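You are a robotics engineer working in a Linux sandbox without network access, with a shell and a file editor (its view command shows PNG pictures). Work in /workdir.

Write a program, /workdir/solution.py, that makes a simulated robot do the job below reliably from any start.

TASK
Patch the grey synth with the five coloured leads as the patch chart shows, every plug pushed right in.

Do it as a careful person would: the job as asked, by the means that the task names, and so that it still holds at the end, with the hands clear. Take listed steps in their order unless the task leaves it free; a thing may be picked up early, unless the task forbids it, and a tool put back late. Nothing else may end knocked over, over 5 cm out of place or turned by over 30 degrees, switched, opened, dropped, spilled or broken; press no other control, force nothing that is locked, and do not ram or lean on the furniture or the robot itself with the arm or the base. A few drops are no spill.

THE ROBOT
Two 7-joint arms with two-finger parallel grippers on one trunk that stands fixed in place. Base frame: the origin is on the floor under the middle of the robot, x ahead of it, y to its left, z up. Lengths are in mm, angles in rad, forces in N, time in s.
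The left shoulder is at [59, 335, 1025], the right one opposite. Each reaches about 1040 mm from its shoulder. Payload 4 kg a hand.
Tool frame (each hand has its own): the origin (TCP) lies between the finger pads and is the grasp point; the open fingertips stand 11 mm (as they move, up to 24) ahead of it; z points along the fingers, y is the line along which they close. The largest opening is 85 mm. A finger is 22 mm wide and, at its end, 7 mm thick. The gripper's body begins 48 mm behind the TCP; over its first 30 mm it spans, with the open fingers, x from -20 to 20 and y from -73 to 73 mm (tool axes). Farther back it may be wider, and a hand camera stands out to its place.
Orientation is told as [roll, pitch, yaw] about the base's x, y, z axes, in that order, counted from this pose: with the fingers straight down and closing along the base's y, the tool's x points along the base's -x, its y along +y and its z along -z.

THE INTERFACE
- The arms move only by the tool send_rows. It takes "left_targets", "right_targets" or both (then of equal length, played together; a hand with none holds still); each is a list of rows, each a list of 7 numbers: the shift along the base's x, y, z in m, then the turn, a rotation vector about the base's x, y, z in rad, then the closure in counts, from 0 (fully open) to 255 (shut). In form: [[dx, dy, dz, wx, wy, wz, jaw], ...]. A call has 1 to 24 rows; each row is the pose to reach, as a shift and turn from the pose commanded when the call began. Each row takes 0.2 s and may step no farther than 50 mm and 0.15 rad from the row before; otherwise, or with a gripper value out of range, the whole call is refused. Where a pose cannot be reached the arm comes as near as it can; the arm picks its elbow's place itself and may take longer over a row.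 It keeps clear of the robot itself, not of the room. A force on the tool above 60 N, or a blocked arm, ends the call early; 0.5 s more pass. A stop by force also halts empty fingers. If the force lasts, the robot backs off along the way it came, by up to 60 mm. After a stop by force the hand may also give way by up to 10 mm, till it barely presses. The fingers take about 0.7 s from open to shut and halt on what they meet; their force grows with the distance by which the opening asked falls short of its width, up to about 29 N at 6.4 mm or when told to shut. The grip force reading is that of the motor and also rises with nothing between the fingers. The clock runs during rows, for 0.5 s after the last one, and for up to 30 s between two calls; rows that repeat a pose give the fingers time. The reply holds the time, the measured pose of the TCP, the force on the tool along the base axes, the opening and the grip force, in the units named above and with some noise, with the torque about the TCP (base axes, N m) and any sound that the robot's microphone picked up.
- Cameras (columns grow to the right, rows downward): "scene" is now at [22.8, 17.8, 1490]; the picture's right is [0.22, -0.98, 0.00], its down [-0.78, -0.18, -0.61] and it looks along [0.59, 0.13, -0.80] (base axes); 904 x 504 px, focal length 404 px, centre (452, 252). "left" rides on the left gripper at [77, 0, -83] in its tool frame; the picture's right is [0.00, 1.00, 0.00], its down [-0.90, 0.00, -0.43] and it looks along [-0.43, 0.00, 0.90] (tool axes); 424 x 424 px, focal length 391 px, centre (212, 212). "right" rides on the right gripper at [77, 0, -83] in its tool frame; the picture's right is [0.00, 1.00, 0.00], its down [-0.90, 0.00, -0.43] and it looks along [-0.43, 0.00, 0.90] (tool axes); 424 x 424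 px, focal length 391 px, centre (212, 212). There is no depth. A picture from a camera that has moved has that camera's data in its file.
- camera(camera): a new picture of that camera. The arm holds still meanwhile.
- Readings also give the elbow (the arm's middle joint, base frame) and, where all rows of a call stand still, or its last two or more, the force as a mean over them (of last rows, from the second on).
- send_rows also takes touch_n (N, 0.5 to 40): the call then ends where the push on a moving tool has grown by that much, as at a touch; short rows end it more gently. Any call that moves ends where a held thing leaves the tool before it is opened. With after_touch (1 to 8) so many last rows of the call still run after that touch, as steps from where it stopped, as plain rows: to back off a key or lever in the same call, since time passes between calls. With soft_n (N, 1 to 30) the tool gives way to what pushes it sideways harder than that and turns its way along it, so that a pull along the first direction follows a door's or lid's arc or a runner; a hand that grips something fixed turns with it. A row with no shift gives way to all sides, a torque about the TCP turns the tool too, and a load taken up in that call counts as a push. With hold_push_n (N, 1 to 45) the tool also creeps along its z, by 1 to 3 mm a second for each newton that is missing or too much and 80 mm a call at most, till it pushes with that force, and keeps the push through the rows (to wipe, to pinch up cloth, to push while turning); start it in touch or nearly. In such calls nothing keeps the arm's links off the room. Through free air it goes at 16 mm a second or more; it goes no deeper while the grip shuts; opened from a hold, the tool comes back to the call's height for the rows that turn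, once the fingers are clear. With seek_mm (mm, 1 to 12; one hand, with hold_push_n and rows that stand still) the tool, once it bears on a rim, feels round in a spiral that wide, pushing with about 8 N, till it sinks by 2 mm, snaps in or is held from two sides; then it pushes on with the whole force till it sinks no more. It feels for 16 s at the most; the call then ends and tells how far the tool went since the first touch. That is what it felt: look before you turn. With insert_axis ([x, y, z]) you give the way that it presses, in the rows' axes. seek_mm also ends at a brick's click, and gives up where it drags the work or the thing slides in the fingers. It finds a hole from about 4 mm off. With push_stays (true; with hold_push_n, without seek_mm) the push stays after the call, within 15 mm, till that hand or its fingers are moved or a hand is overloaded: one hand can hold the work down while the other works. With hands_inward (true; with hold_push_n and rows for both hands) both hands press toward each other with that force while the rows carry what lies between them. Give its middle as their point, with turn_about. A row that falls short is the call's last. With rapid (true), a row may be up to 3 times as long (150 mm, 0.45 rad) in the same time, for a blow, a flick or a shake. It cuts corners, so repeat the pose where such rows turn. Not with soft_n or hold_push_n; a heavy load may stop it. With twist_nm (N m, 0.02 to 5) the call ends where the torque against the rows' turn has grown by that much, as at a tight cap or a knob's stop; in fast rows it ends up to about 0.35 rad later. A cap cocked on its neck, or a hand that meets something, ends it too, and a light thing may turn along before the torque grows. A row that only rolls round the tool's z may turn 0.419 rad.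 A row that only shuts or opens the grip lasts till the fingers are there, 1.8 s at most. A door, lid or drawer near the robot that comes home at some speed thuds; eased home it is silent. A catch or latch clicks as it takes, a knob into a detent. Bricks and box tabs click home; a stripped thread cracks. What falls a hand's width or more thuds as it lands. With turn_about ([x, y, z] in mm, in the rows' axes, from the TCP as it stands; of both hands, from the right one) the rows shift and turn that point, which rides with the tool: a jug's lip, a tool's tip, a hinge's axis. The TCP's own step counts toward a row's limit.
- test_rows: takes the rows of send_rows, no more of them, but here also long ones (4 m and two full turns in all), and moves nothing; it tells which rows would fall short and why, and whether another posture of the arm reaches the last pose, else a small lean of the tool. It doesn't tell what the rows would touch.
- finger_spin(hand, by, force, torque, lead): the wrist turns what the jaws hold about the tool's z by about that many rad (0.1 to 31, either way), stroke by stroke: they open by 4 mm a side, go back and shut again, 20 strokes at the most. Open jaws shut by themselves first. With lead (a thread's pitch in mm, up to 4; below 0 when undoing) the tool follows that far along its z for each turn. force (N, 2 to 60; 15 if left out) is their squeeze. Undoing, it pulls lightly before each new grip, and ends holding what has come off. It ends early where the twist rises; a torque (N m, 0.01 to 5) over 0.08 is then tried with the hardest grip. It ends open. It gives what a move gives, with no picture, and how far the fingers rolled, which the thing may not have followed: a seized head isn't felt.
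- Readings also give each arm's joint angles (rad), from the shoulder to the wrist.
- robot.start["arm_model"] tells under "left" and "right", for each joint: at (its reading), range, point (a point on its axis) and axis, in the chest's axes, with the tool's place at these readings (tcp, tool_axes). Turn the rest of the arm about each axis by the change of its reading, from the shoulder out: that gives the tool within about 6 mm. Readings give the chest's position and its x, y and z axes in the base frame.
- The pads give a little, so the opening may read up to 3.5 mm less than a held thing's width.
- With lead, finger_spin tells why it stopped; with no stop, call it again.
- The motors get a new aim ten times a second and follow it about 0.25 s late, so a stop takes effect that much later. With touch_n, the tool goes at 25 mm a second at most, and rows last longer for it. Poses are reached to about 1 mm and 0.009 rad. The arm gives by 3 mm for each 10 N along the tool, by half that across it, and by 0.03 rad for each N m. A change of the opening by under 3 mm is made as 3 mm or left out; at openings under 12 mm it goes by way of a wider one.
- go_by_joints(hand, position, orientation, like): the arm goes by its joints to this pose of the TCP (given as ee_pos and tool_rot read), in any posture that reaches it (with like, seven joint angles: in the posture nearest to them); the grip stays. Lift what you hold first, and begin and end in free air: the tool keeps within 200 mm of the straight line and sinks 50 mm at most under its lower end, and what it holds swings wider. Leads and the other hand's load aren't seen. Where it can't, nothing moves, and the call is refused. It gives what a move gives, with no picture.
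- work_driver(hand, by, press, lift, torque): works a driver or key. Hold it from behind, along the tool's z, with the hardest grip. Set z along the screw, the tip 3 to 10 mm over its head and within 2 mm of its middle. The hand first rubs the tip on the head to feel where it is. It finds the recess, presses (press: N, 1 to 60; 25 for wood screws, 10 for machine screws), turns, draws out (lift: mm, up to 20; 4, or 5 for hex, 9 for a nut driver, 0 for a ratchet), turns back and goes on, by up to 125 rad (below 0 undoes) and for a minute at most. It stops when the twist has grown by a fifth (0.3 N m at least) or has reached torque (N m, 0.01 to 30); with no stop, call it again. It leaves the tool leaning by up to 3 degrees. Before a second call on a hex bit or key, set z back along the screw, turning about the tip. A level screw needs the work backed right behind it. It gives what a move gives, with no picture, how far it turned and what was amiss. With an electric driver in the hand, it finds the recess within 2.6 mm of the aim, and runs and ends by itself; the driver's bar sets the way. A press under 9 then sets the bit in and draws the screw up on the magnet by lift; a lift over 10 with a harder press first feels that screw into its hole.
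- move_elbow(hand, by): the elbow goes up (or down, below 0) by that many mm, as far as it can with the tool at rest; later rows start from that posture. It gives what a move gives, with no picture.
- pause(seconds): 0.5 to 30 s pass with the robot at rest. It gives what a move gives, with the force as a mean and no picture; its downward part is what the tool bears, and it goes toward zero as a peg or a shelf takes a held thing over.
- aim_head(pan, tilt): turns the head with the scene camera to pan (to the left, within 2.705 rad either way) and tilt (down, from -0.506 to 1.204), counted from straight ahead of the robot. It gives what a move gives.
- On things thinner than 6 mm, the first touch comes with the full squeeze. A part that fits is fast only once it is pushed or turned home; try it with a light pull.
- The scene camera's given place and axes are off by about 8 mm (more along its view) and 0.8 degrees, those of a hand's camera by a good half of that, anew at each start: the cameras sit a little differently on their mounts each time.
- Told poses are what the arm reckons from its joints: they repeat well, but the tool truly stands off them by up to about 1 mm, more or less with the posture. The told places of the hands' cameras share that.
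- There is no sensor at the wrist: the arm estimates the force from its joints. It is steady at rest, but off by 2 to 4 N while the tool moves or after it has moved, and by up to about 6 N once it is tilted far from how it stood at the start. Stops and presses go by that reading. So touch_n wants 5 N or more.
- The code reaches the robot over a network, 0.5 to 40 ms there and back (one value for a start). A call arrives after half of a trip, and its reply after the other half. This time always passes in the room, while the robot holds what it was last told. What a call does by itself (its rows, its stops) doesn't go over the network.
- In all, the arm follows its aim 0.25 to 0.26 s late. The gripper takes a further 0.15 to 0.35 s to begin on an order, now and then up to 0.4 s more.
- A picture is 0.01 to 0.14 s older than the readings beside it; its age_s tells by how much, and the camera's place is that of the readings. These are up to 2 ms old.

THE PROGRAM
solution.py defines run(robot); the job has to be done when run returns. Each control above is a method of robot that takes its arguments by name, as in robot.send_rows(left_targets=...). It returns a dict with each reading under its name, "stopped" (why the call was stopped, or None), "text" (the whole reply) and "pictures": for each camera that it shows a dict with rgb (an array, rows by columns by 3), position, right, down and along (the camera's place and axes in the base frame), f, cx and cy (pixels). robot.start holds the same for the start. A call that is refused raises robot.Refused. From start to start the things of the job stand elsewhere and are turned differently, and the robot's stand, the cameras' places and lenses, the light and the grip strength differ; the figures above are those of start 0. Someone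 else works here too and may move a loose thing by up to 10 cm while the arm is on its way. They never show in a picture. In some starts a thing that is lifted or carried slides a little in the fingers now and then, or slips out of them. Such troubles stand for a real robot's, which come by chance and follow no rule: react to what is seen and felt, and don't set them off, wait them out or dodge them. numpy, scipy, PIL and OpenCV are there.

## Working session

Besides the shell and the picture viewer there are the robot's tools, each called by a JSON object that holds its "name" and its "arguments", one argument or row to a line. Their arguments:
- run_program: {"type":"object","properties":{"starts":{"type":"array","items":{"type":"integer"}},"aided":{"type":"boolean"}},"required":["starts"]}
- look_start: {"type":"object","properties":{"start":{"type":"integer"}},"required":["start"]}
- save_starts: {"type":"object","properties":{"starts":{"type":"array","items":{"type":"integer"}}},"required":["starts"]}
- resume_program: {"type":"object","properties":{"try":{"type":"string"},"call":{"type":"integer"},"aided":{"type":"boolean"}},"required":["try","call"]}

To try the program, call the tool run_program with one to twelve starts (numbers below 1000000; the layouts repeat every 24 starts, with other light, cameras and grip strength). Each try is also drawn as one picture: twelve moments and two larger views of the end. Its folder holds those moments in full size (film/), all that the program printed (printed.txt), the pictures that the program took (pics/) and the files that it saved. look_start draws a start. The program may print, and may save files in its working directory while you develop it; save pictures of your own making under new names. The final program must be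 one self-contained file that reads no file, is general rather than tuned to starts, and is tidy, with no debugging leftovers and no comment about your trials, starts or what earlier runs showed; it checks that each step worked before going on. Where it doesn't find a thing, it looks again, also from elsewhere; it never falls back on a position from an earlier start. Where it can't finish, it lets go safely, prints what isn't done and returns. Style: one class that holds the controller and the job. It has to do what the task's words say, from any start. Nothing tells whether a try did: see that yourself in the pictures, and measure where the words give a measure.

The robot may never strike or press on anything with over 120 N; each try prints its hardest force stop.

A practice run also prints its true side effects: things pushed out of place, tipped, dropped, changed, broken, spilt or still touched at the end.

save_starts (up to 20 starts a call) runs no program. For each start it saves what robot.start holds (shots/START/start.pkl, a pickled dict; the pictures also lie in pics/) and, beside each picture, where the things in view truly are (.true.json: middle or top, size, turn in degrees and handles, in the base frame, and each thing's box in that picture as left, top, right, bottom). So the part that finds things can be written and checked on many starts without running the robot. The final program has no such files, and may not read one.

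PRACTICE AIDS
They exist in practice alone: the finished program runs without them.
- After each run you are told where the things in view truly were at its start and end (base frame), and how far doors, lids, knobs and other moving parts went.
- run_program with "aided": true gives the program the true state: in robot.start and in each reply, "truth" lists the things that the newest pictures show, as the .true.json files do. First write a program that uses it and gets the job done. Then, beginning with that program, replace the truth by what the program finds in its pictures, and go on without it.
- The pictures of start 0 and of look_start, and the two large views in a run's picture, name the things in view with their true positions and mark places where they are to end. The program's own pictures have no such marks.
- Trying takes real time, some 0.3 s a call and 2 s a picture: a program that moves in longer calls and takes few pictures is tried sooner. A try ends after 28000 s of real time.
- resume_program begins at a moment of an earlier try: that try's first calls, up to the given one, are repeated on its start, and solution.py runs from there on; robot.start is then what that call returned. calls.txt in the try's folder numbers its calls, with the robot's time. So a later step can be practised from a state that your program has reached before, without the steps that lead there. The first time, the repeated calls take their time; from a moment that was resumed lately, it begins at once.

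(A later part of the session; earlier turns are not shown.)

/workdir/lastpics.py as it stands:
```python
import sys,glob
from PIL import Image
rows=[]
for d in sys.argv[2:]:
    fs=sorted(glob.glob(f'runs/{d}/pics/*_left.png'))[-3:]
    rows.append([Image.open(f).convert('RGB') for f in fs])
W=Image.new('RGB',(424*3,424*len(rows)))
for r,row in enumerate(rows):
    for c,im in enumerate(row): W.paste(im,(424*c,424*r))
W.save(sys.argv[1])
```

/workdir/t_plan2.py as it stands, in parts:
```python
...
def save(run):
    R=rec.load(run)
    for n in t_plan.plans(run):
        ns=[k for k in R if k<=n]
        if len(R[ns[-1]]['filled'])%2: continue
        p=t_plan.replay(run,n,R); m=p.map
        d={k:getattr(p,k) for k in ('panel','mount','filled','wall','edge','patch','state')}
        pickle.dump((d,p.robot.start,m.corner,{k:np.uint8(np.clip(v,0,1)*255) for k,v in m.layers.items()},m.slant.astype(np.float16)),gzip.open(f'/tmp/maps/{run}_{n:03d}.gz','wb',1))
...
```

View /workdir/runs/078_start840001/film.png

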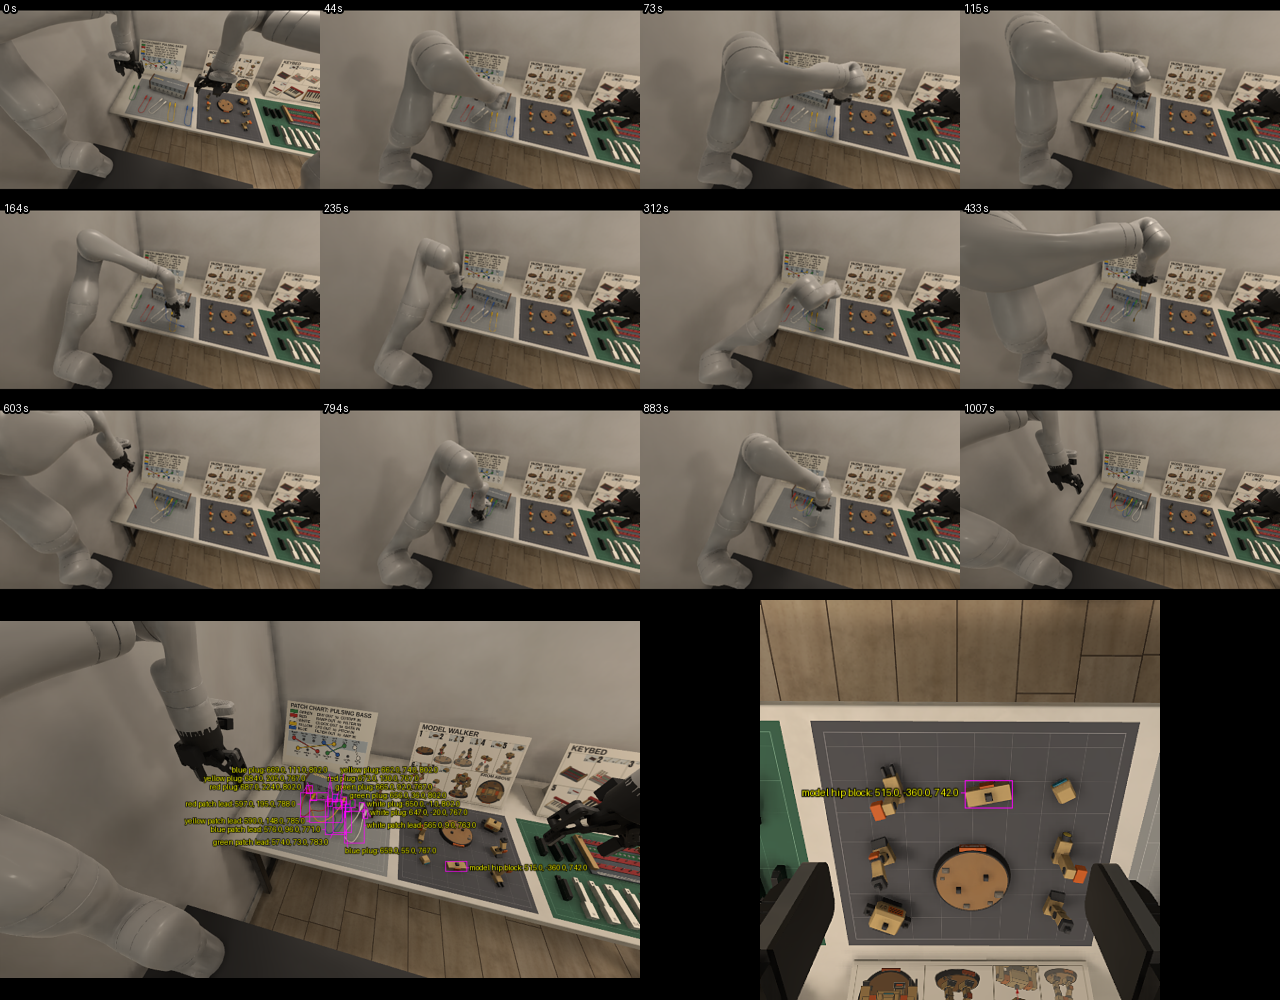

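```bash
cd /workdir && sed -n 1040,1397p solution.py
```

```text
        for cost, corners in sorted(options, key=lambda option: option[0]):
            way = [grasp + np.r_[corner - pinch, TOW_HEIGHT, 0, 0, 0] for corner in corners]
            if not any(map(self.collides, polyline(*way, step=40))):
                return cost, way
        return np.inf, None

    def tow_for(self, colour, near=None):
        """The best pinch on a lead, then the hand's poses that tow it; None if there is none."""
        options = []
        for cost, grasp in self.pinches(colour, near):
            towing, way = self.tow_from(colour, grasp)
            if way:
                options.append((cost / 2 + towing, [grasp, *way]))
        return cheapest(options)[1]

    # ------------------------------------------------------------------ handling a plug

    def look_closely(self, grasp, way, point):
        """Maps the table afresh from over a grasp, with the arm ready to take a point of the tool along a way."""
        station = (*grasp[:2], TABLE + 230, grasp[3], 0.35)
        if not self.reaches(camera_pose(*station)):
            station = (max(grasp[0], 450), np.clip(grasp[1], -130, self.wall - 70), TABLE + 230, 0, 0.2)
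        self.draw_map(*self.look_from(station, then=[grasp, *(shifted(pose, -point) for pose in way)]), fresh=0.35)

    def grip(self, grasp, jaw):
        """Comes down on a grasp and shuts the fingers. Gives their opening, or 0 if something is in the way."""
        self.set_jaw(jaw)
        over = grasp + np.r_[20 * UP, 0, 0, 0]
        if not self.travel(np.r_[over[:2], self.pose()[2], over[3:]], over, step=20, rest=2):
            return 0
        self.settle(over)
        arrived = self.travel(grasp, step=6, rest=2)
        shortfall = self.pose()[2] - grasp[2]
        on_a_cord = shortfall > np.median(self.shortfalls) + 1.7
        self.shortfalls.append(shortfall)
        if not arrived or on_a_cord and jaw == FOR_PLUG:
            return 0
        if jaw == FOR_CORD and not on_a_cord:
            self.nudge(-1.5 * UP)     # a cord is so thin that the fingertips have to touch the table
        self.set_jaw(SHUT)
        return self.set_jaw(SHUT)

    def let_go(self):
        """Opens the fingers a little and leaves the way they point, till the hand is high over everything."""
        if self.jaw == SHUT:
            self.set_jaw(FOR_PLUG)
            self.set_jaw(FOR_PLUG)
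        for _ in range(3):
            here = self.pose()
            away = here + np.r_[-self.tool()[1][:, 2] * np.clip(TABLE + 135 - here[2], 0, 110), 0, 0, 0]
            if self.travel(away, raised(away * [1, 1, 1, 1, 0, 1], CRUISE_HEIGHT), step=25):
                return

    def carry(self, *stops, point=TCP):
        """Like travel, but slowly and minding the force, lest something that has caught shift the synth."""
        for index, stop in enumerate(stops, 1):
            self.travel(stop, point=point, step=15, rest=2 * (index == len(stops)), touch_n=SNAG_FORCE)
            slipped = self.state['left_grip_width'] < 1
            if slipped or self.state['stopped'] or np.linalg.norm((self.pose(point) - stop)[:3]) > 6:
                print('A lead has slipped from the fingers.' if slipped else 'The hand was held up on its way.')
                return False
        return True

    def lifting(self, low):
        """The poses by which a lead is lifted till it hangs free; the plug's tail dips, so that cords slide off it."""
        u, d, _ = self.local(low[:3])
        top = self.at([u, np.clip(d, 100, 130), HANG_HEIGHT])
        top[:2] = max(top[0], 450), np.clip(top[1], -80, self.wall - 70)
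        spare = max(self.wrist_bend(shifted(low, -tip_in(GRIPS[0]))) - LEAST_BEND, 0)
        dipped = np.r_[low[:5], min(max(low[5], HANG_TILT), low[5] + spare)]
        return [dipped if self.reaches(dipped, tip_in(GRIPS[0])) else low, np.r_[top, 0, 0, HANG_TILT]]

    def in_front(self, jack):
        """The pose of a plug's tip from which the hand looks at a jack."""
        return self.facing(JACKS[jack, 0], 55, CARRY_HEIGHT + 10, 0.42)

    def way_to(self, jack, start, landing):
        """The poses of a plug's tip from the table to the front of a jack.

        With a landing path the whole lead is lifted, and draped over the others so that its second plug lies free.
        """
        low = raised(start, CARRY_HEIGHT)
        return [*(self.lifting(low) + landing if landing else [low]), self.in_front(jack)]

    def deliver(self, colour, hold, jack, landing, start):
        """Carries a plug to its jack and pushes it home; if that fails, lays it down at the start of its way."""
        if landing:
            self.drapes.append((colour, landing[0]))
        way, trail = self.way_to(jack, self.pose(hold.tip), landing), []
        while way and self.carry(way[0], point=hold.tip):
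            trail.append((self.pose(), *self.posture()))
            del way[0]
        if not way and self.insert(hold, jack):
            self.filled[jack] = colour
            self.checked &= len(self.filled) < 2 * len(COLOURS)
        elif self.state['left_grip_width'] > PLUG_RADIUS:
            self.put_back(start, hold.tip, trail)

    def put_back(self, start, tip, trail):
        """Lowers the plug in the hand to a pose of its tip on the table.

        Until the arm can go straight there, it goes back along the trail of poses and postures by which it came.
        """
        while True:
            here = self.pose(tip)
            over = [raised(pose, max(here[2] - TABLE, CARRY_HEIGHT)) for pose in (here, start)]
            way = over * bool(np.linalg.norm(here[:2] - start[:2]) > 15) + [start + np.r_[20 * UP, 0, 0, 0]]
            if not trail or self.ease(self.posture(), tool_frames([here, *way], tip))[0] > 10:
                break
            self.swing(*trail.pop())
        self.travel(*way, point=tip, step=15)
        self.carry(start + np.r_[4 * UP, 0, 0, 0], point=tip)

    def lean_at(self, jack):
        return lean_for(jack, frozenset(self.filled))

    def jack_axes(self, jack):
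        """The directions into a jack, and to the right and up as the hand leans there."""
        return hand_axes(self.panel[2], self.lean_at(jack), 0) * [1, 1, -1]

    def jack_pose(self, jack, tilt, *offset):
        """The hand's pose, told for the pin's tip, at an offset along a jack's axes."""
        place = self.at(JACKS[jack]) + np.median(self.offsets, 0) + self.jack_axes(jack) @ offset
        return np.r_[place, self.panel[2], self.lean_at(jack), tilt]

    def pushing(self, jack, tilt):
        """The poses, told for the pin's tip, between which the hand rocks a plug home."""
        return [self.jack_pose(jack, tilt + rock, PIN_LENGTH, 0, 0) for rock in (-ROCK, ROCK)]

    def depth(self, tip, jack):
        """How far the tip of the pin is past a jack's mouth."""
        return (self.pose(tip)[:3] - self.at(JACKS[jack])) @ ahead(self.panel[2])

    def rock(self, tip):
        """Rocks the pushing hand about the pin, which frees one that binds in its jack."""
        place, axes = self.tool()
        swings = ROCK * np.sin(np.arange(1, 9) * np.pi / 4)
        turns = np.r_[np.outer(swings, axes[:, 1]), np.outer(0.57 * swings, axes[:, 2]), np.zeros((1, 3))]
        frames = [(place, turn @ axes) for turn in Rotation.from_rotvec(turns).as_matrix()]
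        self.send(np.c_[0 * turns, turns * self.safe(self.foresee(self.posture(), frames))],
                  turn_about=(axes @ tip - 8 * ahead(self.panel[2])).tolist())

    def push_home(self, tip, jack, pushed, unloaded, snapped=False):
        """Pushes and rocks a plug on from the depth commanded so far, and eases off. Tells whether it snapped in.

        The snap comes a little before the end, so the push lasts till the plug goes no deeper.
        """
        forward, _, up = self.jack_axes(jack).T
        way, depth = forward + 0.08 * up, self.depth(tip, jack)
        for target in np.repeat((12, 16, 19.5, 22, 25, 28), 2):
            if target == pushed:
                self.rock(tip)
            else:
                self.nudge((target - pushed) * way)
            pushed, before, depth = target, depth, self.depth(tip, jack)
            snapped |= self.heard('snap') and depth > PIN_LENGTH - 6
            if self.state['stopped']:
                return snapped
            home = snapped and pushed > depth + 4 and depth < before + 0.5
            jammed = depth < pushed / 2 - 1.5 or (unloaded - self.force()) @ forward > PUSH_FORCE
            if home or jammed or depth > PIN_LENGTH + 3:
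                break
        self.nudge((depth + 1 - pushed) * way, step=4)
        return snapped

    def feel_for(self, hold, jack):
        """Probes till the pin enters a jack. Gives the force before that and the pin's offset; None if it doesn't."""
        forward, _, up = self.jack_axes(jack).T
        for right, high in PROBES:
            aim = self.jack_pose(jack, hold.tilt, -4, right, high)
            self.travel(aim, point=hold.tip, step=3, rest=2)
            if self.state['left_grip_width'] < PLUG_RADIUS or not self.settle(aim, hold.tip):
                return None
            unloaded = self.force()
            self.nudge(11 * forward)
            if (depth := self.depth(hold.tip, jack)) > 3:
                return unloaded, self.pose(hold.tip)[:3] - self.at(JACKS[jack]) - depth * forward + SAG * up
            self.nudge(-11 * forward, step=4)
        return None

    def insert(self, hold, jack):
        """From in front of a jack, pushes the plug home; else ends there again.

        If the pin jams in the mouth, the hand sweeps any cord down from the jack and tilts for a dip of the plug.
        """
        forward, _, up = self.jack_axes(jack).T
        level, dips, sweep = hold.tilt, list(DIPS), [(-12, 0, 0)]
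        while dips:
            hold.tilt = level + dips.pop(0)
            self.checked = self.follow_panel(self.look())
            over = self.jack_pose(jack, hold.tilt, -14, 0, CARRY_HEIGHT + 5 - JACKS[jack, 2])
            if not self.checked:
                return False
            self.shift_elbow(tool_frames([self.pose(hold.tip), over, *self.pushing(jack, hold.tilt)], hold.tip))
            entered = (self.carry(over, *(self.jack_pose(jack, hold.tilt, *offset) for offset in sweep), point=hold.tip)
                       and self.feel_for(hold, jack))
            if entered:
                unloaded, offset = entered
                if self.push_home(hold.tip, jack, 7, unloaded):
                    self.offsets.append(offset)
                    return True
                shift = offset - np.median(self.offsets, 0)
                hold.tip, sweep = hold.tip - shift @ self.tool()[1], [(-6, 0, 15), (-6, 0, -14), (-6, 0, 0)]
                dips.sort(key=lambda dip: abs(dip - shift @ up / PIN_LENGTH))
            self.nudge(-max(self.depth(hold.tip, jack) + 14, 0) * forward, step=4)
            if not (self.travel(over, self.in_front(jack), point=hold.tip, step=12, rest=3) and entered):
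                break
        self.checked = False
        return False

    def grip_at_jack(self, jack, out=0.0, then=()):
        """Grips a plug that stands in a jack, that far out. Gives its tip and tilt in the hand; None if it has none."""
        grip = next(iter(self.grips_at(jack, self.filled)), None)
        if grip is None:
            return None
        over, on = (self.jack_pose(jack, grip[0], PIN_LENGTH - out, 0, height) for height in (50, 0))
        high = over + np.r_[90 * UP, 0, 0, 0]
        hold, self.jaw = SimpleNamespace(tip=tip_in(grip), tilt=grip[0]), FOR_PLUG
        if not (self.fly(*(shifted(pose, -hold.tip) for pose in (high, *self.pushing(jack, hold.tilt), *then)))
                and self.travel(over, point=hold.tip, step=25) and self.carry(on, point=hold.tip)):
            return None
        hold.unloaded = self.force()
        self.set_jaw(SHUT)
        return hold if abs(self.set_jaw(SHUT) - 2 * PLUG_RADIUS) < 2 else None

    def press_in(self, jack, out):
        """Pushes home a plug that stands that far out of its jack; one that is nearly in won't snap again."""
        self.presses[jack] += 1
        if hold := self.grip_at_jack(jack, out):
            self.push_home(hold.tip, jack, PIN_LENGTH - out, hold.unloaded, snapped=out < 5)
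        self.let_go()

    def unplug(self, hold, jack):
        """Draws the plug in the hand out of its jack and clear of the others. Tells whether it came."""
        forward, popped, self.checked = ahead(self.panel[2]), self.popped, False
        for _ in range(8):
            self.nudge(-3 * forward)
            if (self.force() - hold.unloaded) @ forward > PUSH_FORCE:
                self.nudge((PIN_LENGTH - self.depth(hold.tip, jack) + 7) * forward)
                return False
        self.popped = popped
        del self.filled[jack]
        return True

    def drape_again(self, colour):
        """Takes a lead's first plug out and back by another way, as the fingers can't get at its second one."""
        _, jack, landing = self.plan([colour])
        hold = self.grip_at_jack(jack, then=self.way_to(jack, self.in_front(jack), landing))
        if hold and self.unplug(hold, jack):
            self.carry(self.jack_pose(jack, hold.tilt, -18, 0, CARRY_HEIGHT - JACKS[jack, 2]), point=hold.tip)
            self.deliver(colour, hold, jack, landing, self.facing(JACKS[jack, 0], 180, PLUG_RADIUS, hold.tilt))
        self.let_go()

    def lay_out(self, colour):
        """Tows a lead whose plugs the fingers can't get at to where they can. Tells whether it did.

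        If it catches, the hand goes back before it lets go, so that no loop stays tight round the fingers.
        """
        self.setbacks[colour] += 1
        if not (rough := self.tow_for(colour)):
            return False
        self.attempts.append((colour, rough[0]))
        self.look_closely(rough[0], rough[1:], TCP)
        way = self.tow_for(colour, near=rough[0])
        if pinched := bool(way) and abs(self.grip(way[0], FOR_CORD) - 2 * CORD_RADIUS) < 2:
            if not self.carry(*way[1:]):
                self.travel(way[1], step=15, rest=2, touch_n=SNAG_FORCE)
        self.let_go()
        return pinched

    # ------------------------------------------------------------------ the job

    def check_panel(self):
        """Sees where the synth is and which plugs are in, and presses any that stands out."""
        places = np.array([-110, 0, 125])
        for _ in range(2):
            views = self.look_from(*[self.panel_station(u, self.panel[2]) for u in places])
            if self.follow_panel(*views):
                break
            self.find_panel()
        empty = {jack for view in views for jack in self.sight_jacks(view)}
        self.filled = {jack: colour for jack, colour in self.filled.items() if jack not in empty}
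        outs = {jack: self.stands_out(views[np.abs(places - JACKS[jack, 0]).argmin()], jack) for jack in self.filled}
        self.proud = [jack for jack, out in outs.items() if out > (3 if self.presses[jack] else 1.5)]
        self.checked, self.popped = True, False
        for jack in self.proud:
            if self.presses[jack] < 2:
                self.press_in(jack, outs[jack])
                self.checked = False

    def place(self, plug, jack, landing):
        """Takes a plug to its jack, if a close look bears out that the fingers have room for it."""
        grips = self.grips_at(jack, self.filled)
        grasp = self.grasp_for(plug.pose, grips)
        hold = held(plug.pose, grasp)
        way = self.way_to(jack, shifted(grasp, hold.tip), landing)
        self.look_closely(grasp, way + self.pushing(jack, hold.tilt), hold.tip)
        found = [other for other in self.ready_plugs(plug.colour, grips)
                 if np.linalg.norm((other.pose - plug.pose)[:2]) < 35 and np.cos((other.pose - plug.pose)[2]) > 0.8]
        self.attempts.append((plug.colour, plug.pose))
        if found:
            closer = self.grasp_for(found[0].pose, grips)
            closer[3] = nearest_turn(closer[3], grasp[3])
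            if abs(self.grip(closer, FOR_PLUG) - 2 * PLUG_RADIUS) < 2:
                hold = held(found[0].pose, self.pose())
                self.deliver(plug.colour, hold, jack, landing, self.pose(hold.tip))
            self.let_go()

    def next_step(self):
        """The lead to deal with next, its jack and, if both its plugs are loose, the path that lays down the other."""
        for colour in COLOURS:
            if len(empty := self.empty_jacks(colour)) == 1:
                return colour, *empty, None
        return self.plan([colour for colour in COLOURS if self.empty_jacks(colour)])

    def advance(self, searched):
        """Does what the map calls for. Tells whether that may have moved a lead."""
        colour, jack, landing = self.next_step()
        if plugs := self.ready_plugs(colour, self.grips_at(jack, self.filled)):
            self.place(plugs[0], jack, landing)
            return True
        if not (searched or self.loose_plugs(colour)):
            return False
        if landing:
            return self.lay_out(colour)
        self.drape_again(colour)
        return True

    def patch_all(self):
        """Returns once all the plugs are in and have been looked over."""
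        self.clear_the_stage()
        self.patch = self.find_patch(self.find_panel())
        searches = 0
        for _ in range(ROUNDS):
            if self.popped or not self.checked:
                self.check_panel()
            elif len(self.filled) == 2 * len(COLOURS):
                return
            elif not self.survey(searches % len(SURVEYS)):
                self.checked, searches = False, searches + 1
            else:
                searches = 0 if self.advance(searched=searches > 0) else searches + 1
        raise RuntimeError('too many attempts failed')

    def run(self):
        try:
            self.patch_all()
        except (RuntimeError, self.robot.Refused) as trouble:
            print(f'Stopped: {trouble}.')
        for colour in COLOURS:
            if sum(plug == colour and jack not in self.proud for jack, plug in self.filled.items()) < 2:
                print(f'Not done: the {colour} lead has a plug that is not right in.')
        self.let_go()
        self.fly(PARKED)


def run(robot):
    Patcher(robot).run()
```

```bash
cd /workdir && ls runs/078_start840001/pics | grep png | tr '\n' ' '; echo; awk '{printf "%s:%s:%s ", $1,$2,substr($4,1,4)}' runs/078_start840001/calls.txt
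```

```text
000_left.png 000_right.png 000_scene.png 009_scene.png 013_left.png 015_left.png 019_left.png 024_left.png 029_left.png 033_left.png 037_left.png 039_left.png 042_left.png 044_left.png 066_left.png 086_left.png 089_left.png 091_left.png 093_left.png 105_left.png 127_left.png 130_left.png 132_left.png 135_left.png 155_left.png 174_left.png 176_left.png 178_left.png 181_left.png 192_left.png 213_left.png 215_left.png 217_left.png 219_left.png 236_left.png 256_left.png 258_left.png 260_left.png 263_left.png 274_left.png 294_left.png 296_left.png 298_left.png 302_left.png 317_left.png 335_left.png 338_left.png 341_left.png 343_left.png 352_left.png 372_left.png 374_left.png 376_left.png 379_left.png 395_left.png 398_left.png 401_left.png 404_left.png 420_left.png 422_left.png 424_left.png 427_left.png 444_left.png 460_left.png 462_left.png 464_left.png 466_left.png 478_left.png 498_left.png 501_left.png 505_left.png 
1:2.7:send 2:4.2:go_b 3:14.2:go_b 4:18.1:go_b 5:19.6:send 6:20.7:aim_ 7:20.8:came 8:27.3:go_b 9:28.8:send 10:28.9:came 11:32.1:send 12:32.1:came 13:33.7:send 14:37.0:send 15:37.1:came 16:38.6:send 17:43.8:go_b 18:46.3:send 19:46.3:came 20:47.9:send 21:50.3:go_b 22:52.1:send 23:52.1:came 24:55.2:send 25:57.7:send 26:57.8:came 27:66.5:go_b 28:68.1:send 29:68.1:came 30:70.5:send 31:70.5:came 32:72.9:send 33:72.9:came 34:76.2:send 35:76.2:came 36:78.3:send 37:80.7:send 38:81.6:send 39:82.5:send 40:84.3:send 41:85.8:send 42:86.8:send 43:90.9:send 44:102.7:send 45:103.4:send 46:105.7:send 47:109.0:send 48:115.4:send 49:122.5:send 50:122.6:came 51:125.0:send 52:127.0:send 53:128.5:send 54:129.5:send 55:130.4:send 56:132.3:send 57:133.9:send 58:137.8:send 59:139.2:send 60:143.1:send 61:144.4:send 62:145.8:send 63:147.9:send 64:148.9:send 65:150.4:send 66:152.8:send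 67:152.8:came 68:155.2:send 69:155.2:came 70:157.6:send 71:157.6:came 72:162.2:send 73:162.2:came 74:164.3:send 75:166.6:send 76:167.6:send 77:168.5:send 78:170.2:send 79:171.8:send 80:172.7:send 81:177.2:send 82:183.8:send 83:183.9:came 84:186.3:send 85:189.8:send 86:191.3:send 87:192.2:send 88:193.2:send 89:195.1:send 90:196.7:send 91:200.6:send 92:201.9:send 93:205.9:send 94:207.2:send 95:211.2:send 96:212.3:send 97:213.6:send 98:214.6:send 99:216.5:send 100:219.3:go_b 101:220.8:send 102:220.9:came 103:223.3:send 104:223.3:came 105:225.7:send 106:225.7:came 107:229.0:go_b 108:230.7:send 109:230.7:came 110:232.9:send 111:235.2:send 112:236.1:send 113:237.1:send 114:238.8:send 115:240.2:send 116:241.1:send 117:245.3:send 118:257.2:send 119:258.1:send 120:270.2:send 121:278.6:send 122:281.9:send 123:288.2:send 124:295.2:send 125:295.2:came 126:298.4:send 127:301.8:send 128:303.4:send 129:304.3:send 130:306.2:send 131:307.8:send 132:311.7:send 133:313.1:send 134:317.0:send 135:318.3:send 136:319.5:send 137:320.8:send 138:321.7:send 139:324.1:send 140:327.2:go_b 141:328.7:send 142:328.8:came 143:331.2:send 144:331.2:came 145:333.6:send 146:333.6:came 147:338.5:go_b 148:340.3:send 149:340.3:came 150:342.4:send 151:344.8:send 152:345.7:send 153:346.6:send 154:348.4:send 155:349.7:send 156:350.6:send 157:355.1:send 158:361.8:send 159:361.8:came 160:364.3:send 161:366.3:send 162:367.9:send 163:368.8:send 164:369.7:send 165:371.7:send 166:373.2:send 167:377.2:send 168:378.5:send 169:382.4:send 170:383.8:send 171:387.7:send 172:388.9:send 173:391.0:send 174:391.9:send 175:393.5:send 176:396.8:go_b 177:398.4:send 178:398.4:came 179:400.8:send 180:400.8:came 181:403.2:send 182:403.2:came 183:407.1:send 184:407.1:came 185:409.3:send 186:411.6:send 187:412.6:send 188:413.5:send 189:415.2:send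 190:416.6:send 191:417.5:send 192:421.7:send 193:433.2:send 194:433.9:send 195:436.8:send 196:440.0:send 197:446.0:send 198:452.8:send 199:452.8:came 200:455.3:send 201:458.7:send 202:460.3:send 203:461.2:send 204:462.1:send 205:464.1:send 206:465.6:send 207:469.6:send 208:470.9:send 209:474.8:send 210:476.2:send 211:480.1:send 212:481.3:send 213:483.0:send 214:483.9:send 215:485.9:send 216:488.0:send 217:488.1:came 218:490.5:send 219:490.5:came 220:492.9:send 221:492.9:came 222:502.2:go_b 223:504.3:send 224:504.4:came 225:506.3:send 226:508.6:send 227:509.5:send 228:510.5:send 229:512.2:send 230:513.5:send 231:514.5:send 232:519.0:send 233:524.8:send 234:524.9:came 235:527.3:send 236:529.3:send 237:530.9:send 238:531.8:send 239:533.7:send 240:535.2:send 241:539.2:send 242:540.5:send 243:544.5:send 244:545.8:send 245:549.8:send 246:551.1:send 247:552.4:send 248:554.4:send 249:555.3:send 250:556.9:send 251:561.0:go_b 252:562.5:send 253:562.6:came 254:564.9:send 255:565.0:came 256:567.3:send 257:567.4:came 258:571.1:go_b 259:572.8:send 260:572.9:came 261:574.8:send 262:577.1:send 263:578.1:send 264:579.8:send 265:581.1:send 266:582.1:send 267:586.3:send 268:597.7:send 269:598.4:send 270:602.8:send 271:606.0:send 272:612.1:send 273:618.9:send 274:618.9:came 275:622.1:send 276:625.5:send 277:627.1:send 278:628.0:send 279:628.9:send 280:630.9:send 281:632.4:send 282:636.4:send 283:637.7:send 284:641.6:send 285:643.0:send 286:644.1:send 287:645.6:send 288:646.6:send 289:648.9:send 290:651.1:send 291:651.1:came 292:654.8:go_b 293:656.3:send 294:656.3:came 295:658.9:go_b 296:660.4:send 297:660.5:came 298:664.8:send 299:664.9:came 300:666.8:send 301:669.1:send 302:670.9:send 303:672.2:send 304:673.1:send 305:677.6:send 306:683.0:send 307:683.0:came 308:685.6:send 309:687.7:send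 310:689.2:send 311:690.2:send 312:691.1:send 313:693.0:send 314:694.6:send 315:698.5:send 316:699.9:send 317:703.8:send 318:705.1:send 319:709.1:send 320:710.2:send 321:711.5:send 322:712.5:send 323:714.0:send 324:716.0:go_b 325:717.5:send 326:717.6:came 327:720.0:send 328:720.0:came 329:722.4:send 330:722.4:came 331:729.7:go_b 332:731.4:send 333:731.5:came 334:733.6:send 335:736.4:send 336:738.1:send 337:739.3:send 338:740.6:send 339:741.5:send 340:742.8:send 341:746.1:send 342:753.5:send 343:762.6:send 344:763.9:send 345:764.8:send 346:766.8:send 347:769.7:send 348:769.8:came 349:773.1:go_b 350:774.7:send 351:774.7:came 352:777.2:go_b 353:778.8:send 354:778.8:came 355:785.4:go_b 356:787.2:send 357:787.2:came 358:789.3:send 359:792.1:send 360:793.8:send 361:794.9:send 362:796.7:send 363:797.6:send 364:799.0:send 365:800.0:send 366:809.0:send 367:810.4:send 368:811.3:send 369:813.2:send 370:817.4:go_b 371:818.9:send 372:819.0:came 373:821.4:send 374:821.4:came 375:823.8:send 376:823.8:came 377:827.2:go_b 378:828.9:send 379:828.9:came 380:830.9:send 381:833.2:send 382:834.1:send 383:835.9:send 384:837.2:send 385:838.1:send 386:842.3:send 387:853.5:send 388:854.4:send 389:866.4:send 390:867.1:send 391:870.4:send 392:876.4:send 393:883.2:send 394:883.3:came 395:885.8:send 396:889.3:send 397:890.8:send 398:892.8:send 399:894.3:send 400:898.2:send 401:899.6:send 402:903.5:send 403:904.9:send 404:908.8:send 405:909.9:send 406:911.3:send 407:912.2:send 408:914.3:send 409:916.5:send 410:916.5:came 411:918.9:send 412:918.9:came 413:921.3:send 414:921.4:came 415:925.9:send 416:926.0:came 417:927.9:send 418:930.2:send 419:931.1:send 420:932.1:send 421:933.8:send 422:935.2:send 423:936.1:send 424:940.6:send 425:947.9:send 426:948.8:send 427:948.8:came 428:951.3:send 429:953.3:send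 430:955.1:send 431:956.0:send 432:956.9:send 433:958.9:send 434:960.4:send 435:964.4:send 436:965.7:send 437:969.6:send 438:971.0:send 439:974.9:send 440:976.1:send 441:977.4:send 442:978.3:send 443:979.9:send 444:984.4:go_b 445:986.2:send 446:986.2:came 447:987.8:send 448:989.9:send 449:990.0:came 450:991.5:send 451:994.0:go_b 452:996.5:send 453:996.6:came 454:998.8:send 455:1005.7:go_b 456:1007.2:send 
```

```bash
cd /workdir && python3 -c "
from PIL import Image, ImageDraw
n=[372,374,376,379,395,398,401,404,420,422,424,427]
W=Image.new('RGB',(424*4,424*3))
for i,k in enumerate(n):
    im=Image.open(f'runs/078_start840001/pics/{k:03d}_left.png').convert('RGB')
    ImageDraw.Draw(im).text((5,5),str(k),fill=(255,255,0))
    W.paste(im,(424*(i%4),424*(i//4)))
W.save('/tmp/y.png')
"; grep -n "TOW_HEIGHT" solution.py; sed -n 1005,1045p solution.py
```

```text
67:CARRY_HEIGHT, TOW_HEIGHT = 95.0, 18.0
1041:            way = [grasp + np.r_[corner - pinch, TOW_HEIGHT, 0, 0, 0] for corner in corners]
            along, aside = relative(points, piece)
            distance = np.hypot(np.maximum(np.abs(along) - 6, 0), aside)
            left, right = (distance[side * aside > 4 + along ** 2 / 60].min(initial=25) for side in (1, -1))
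            shift = np.clip((min(left, 19) - min(right, 19)) / 2, -3.5, 3.5)
            if (room := min(left - shift, right + shift)) < 11 or piece[0] < self.edge + 15:
                continue
            along, aside = relative(others, np.r_[piece[:2], self.panel[2]])
            cost += 2 * ((along < 0) & (np.abs(aside) < 4)).any() - room / 12
            for turn in (0, np.pi):
                grasp = self.grasp_for(piece + shift * ahead(piece[2] + np.pi / 2) + turn * UP, CORD_GRIPS)
                if grasp is not None and (near is None or np.linalg.norm((grasp - near)[:4] * [1, 1, 0, 20]) < 30):
                    option = cost + self.failures(colour, grasp) + grasp[5] + 0.2 * abs(grasp[3]), grasp
                    legs.setdefault(self.outward(colour, piece)[1] > 0, []).append(option)
        return [cheapest(options) for options in legs.values()]

    def tow_from(self, colour, grasp):
        """The cost and the hand's poses of the low tow from a pinch that is likeliest to leave a plug lying free.

        The pinch is drawn back from the plug, then aside. Away from its other leg, that also parts the two plugs.
        """
        points, others = self.mapped_points(*COLOURS), KDTree(self.mapped_points(*set(COLOURS) - {colour}))
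        pinch = shifted(grasp, FINGERTIP)[:2]
        leg, outward = self.plug_behind(colour, pinch) - pinch, self.outward(colour, np.r_[pinch, grasp[3]])
        options = []
        for back, on, out in grid((10, 40, 70, 100), range(-150, 61, 30), span(255, 30)):
            corners = pinch + np.array([(0, 0), (-back, 0), (on, out)]) @ [unit(leg), outward]
            if corners[1, 0] < min(pinch[0] - 25, TOW_LIMIT) or corners[2, 0] < self.edge + 25:
                continue
            lag = unit(unit(leg) - 0.7 * unit(corners[2] - corners[1]))       # the stiff cord trails only a little
            by_the_pin = np.linalg.norm(leg) < SHORTEST_LEG - 5
            plug = np.r_[corners[2] + np.linalg.norm(leg) * lag, heading(-leg if by_the_pin else lag)]
            track = polyline(*corners, step=10)
            fingers_cross, plug_crosses = others.query([track, track + leg])[0] < 8
            cost = self.unfit(colour, plug) + 2 * risk(self.clearance(plug, points) - 10, 10) + fingers_cross.any()
            options.append((cost + np.clip((130 - out) / 150, 0, 1.5) + 0.02 * (1 + plug_crosses).sum(), corners))
        for cost, corners in sorted(options, key=lambda option: option[0]):
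            way = [grasp + np.r_[corner - pinch, TOW_HEIGHT, 0, 0, 0] for corner in corners]
            if not any(map(self.collides, polyline(*way, step=40))):
                return cost, way
        return np.inf, None
```

View /tmp/y.png

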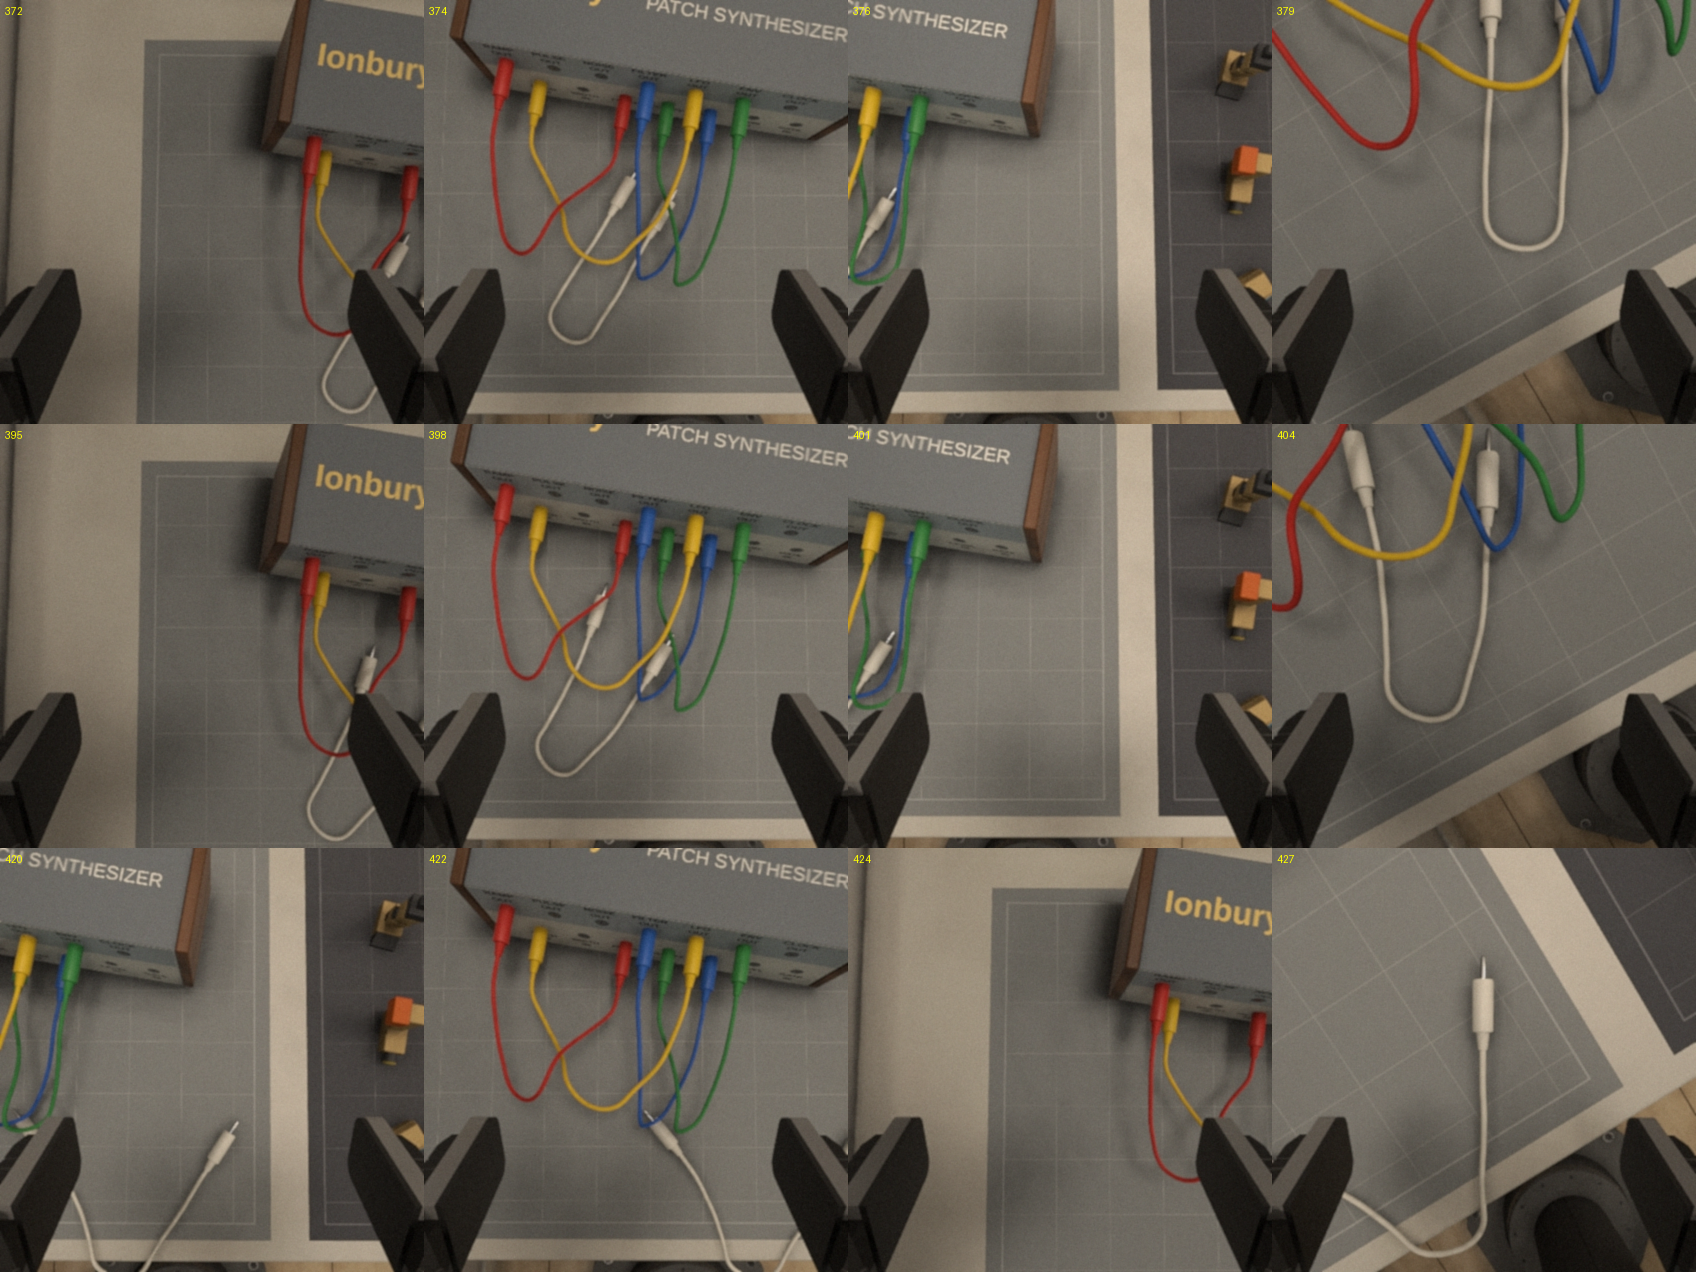

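```bash
cd /workdir && python3 lastpics.py /tmp/x1.png 078_start840000 078_start840001 078_start840002 078_start840005 && python3 lastpics.py /tmp/x2.png 078_start840007 078_start840009 078_start840013 078_start840014 && python3 lastpics.py /tmp/x3.png 078_start840015 078_start840017 078_start840018 078_start840022; cmp solution.py final_077.py && echo same; grep -nE "open\(|truth|pickle|\.save|imwrite|json|start [0-9]|trial|TODO|debug" solution.py; grep -nE "^(import|from|class) " solution.py; grep -n "print(" solution.py
```

```text
same
791:                trials = pose + size * grid(span(3, 1), span(3, 1), span(0.16, 0.04))
792:                fits = self.match_plug(colour, trials)
793:                pose = trials[fits.argmax()]
7:from functools import cache
8:from itertools import permutations
9:from types import SimpleNamespace
11:import cv2
12:import numpy as np
13:from scipy import ndimage
14:from scipy.optimize import least_squares
15:from scipy.spatial import KDTree
16:from scipy.spatial.transform import Rotation
257:class Patcher:
307:            print('The arm has touched something.')
1099:                print('A lead has slipped from the fingers.' if slipped else 'The hand was held up on its way.')
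1388:            print(f'Stopped: {trouble}.')
1391:                print(f'Not done: the {colour} lead has a plug that is not right in.')
```

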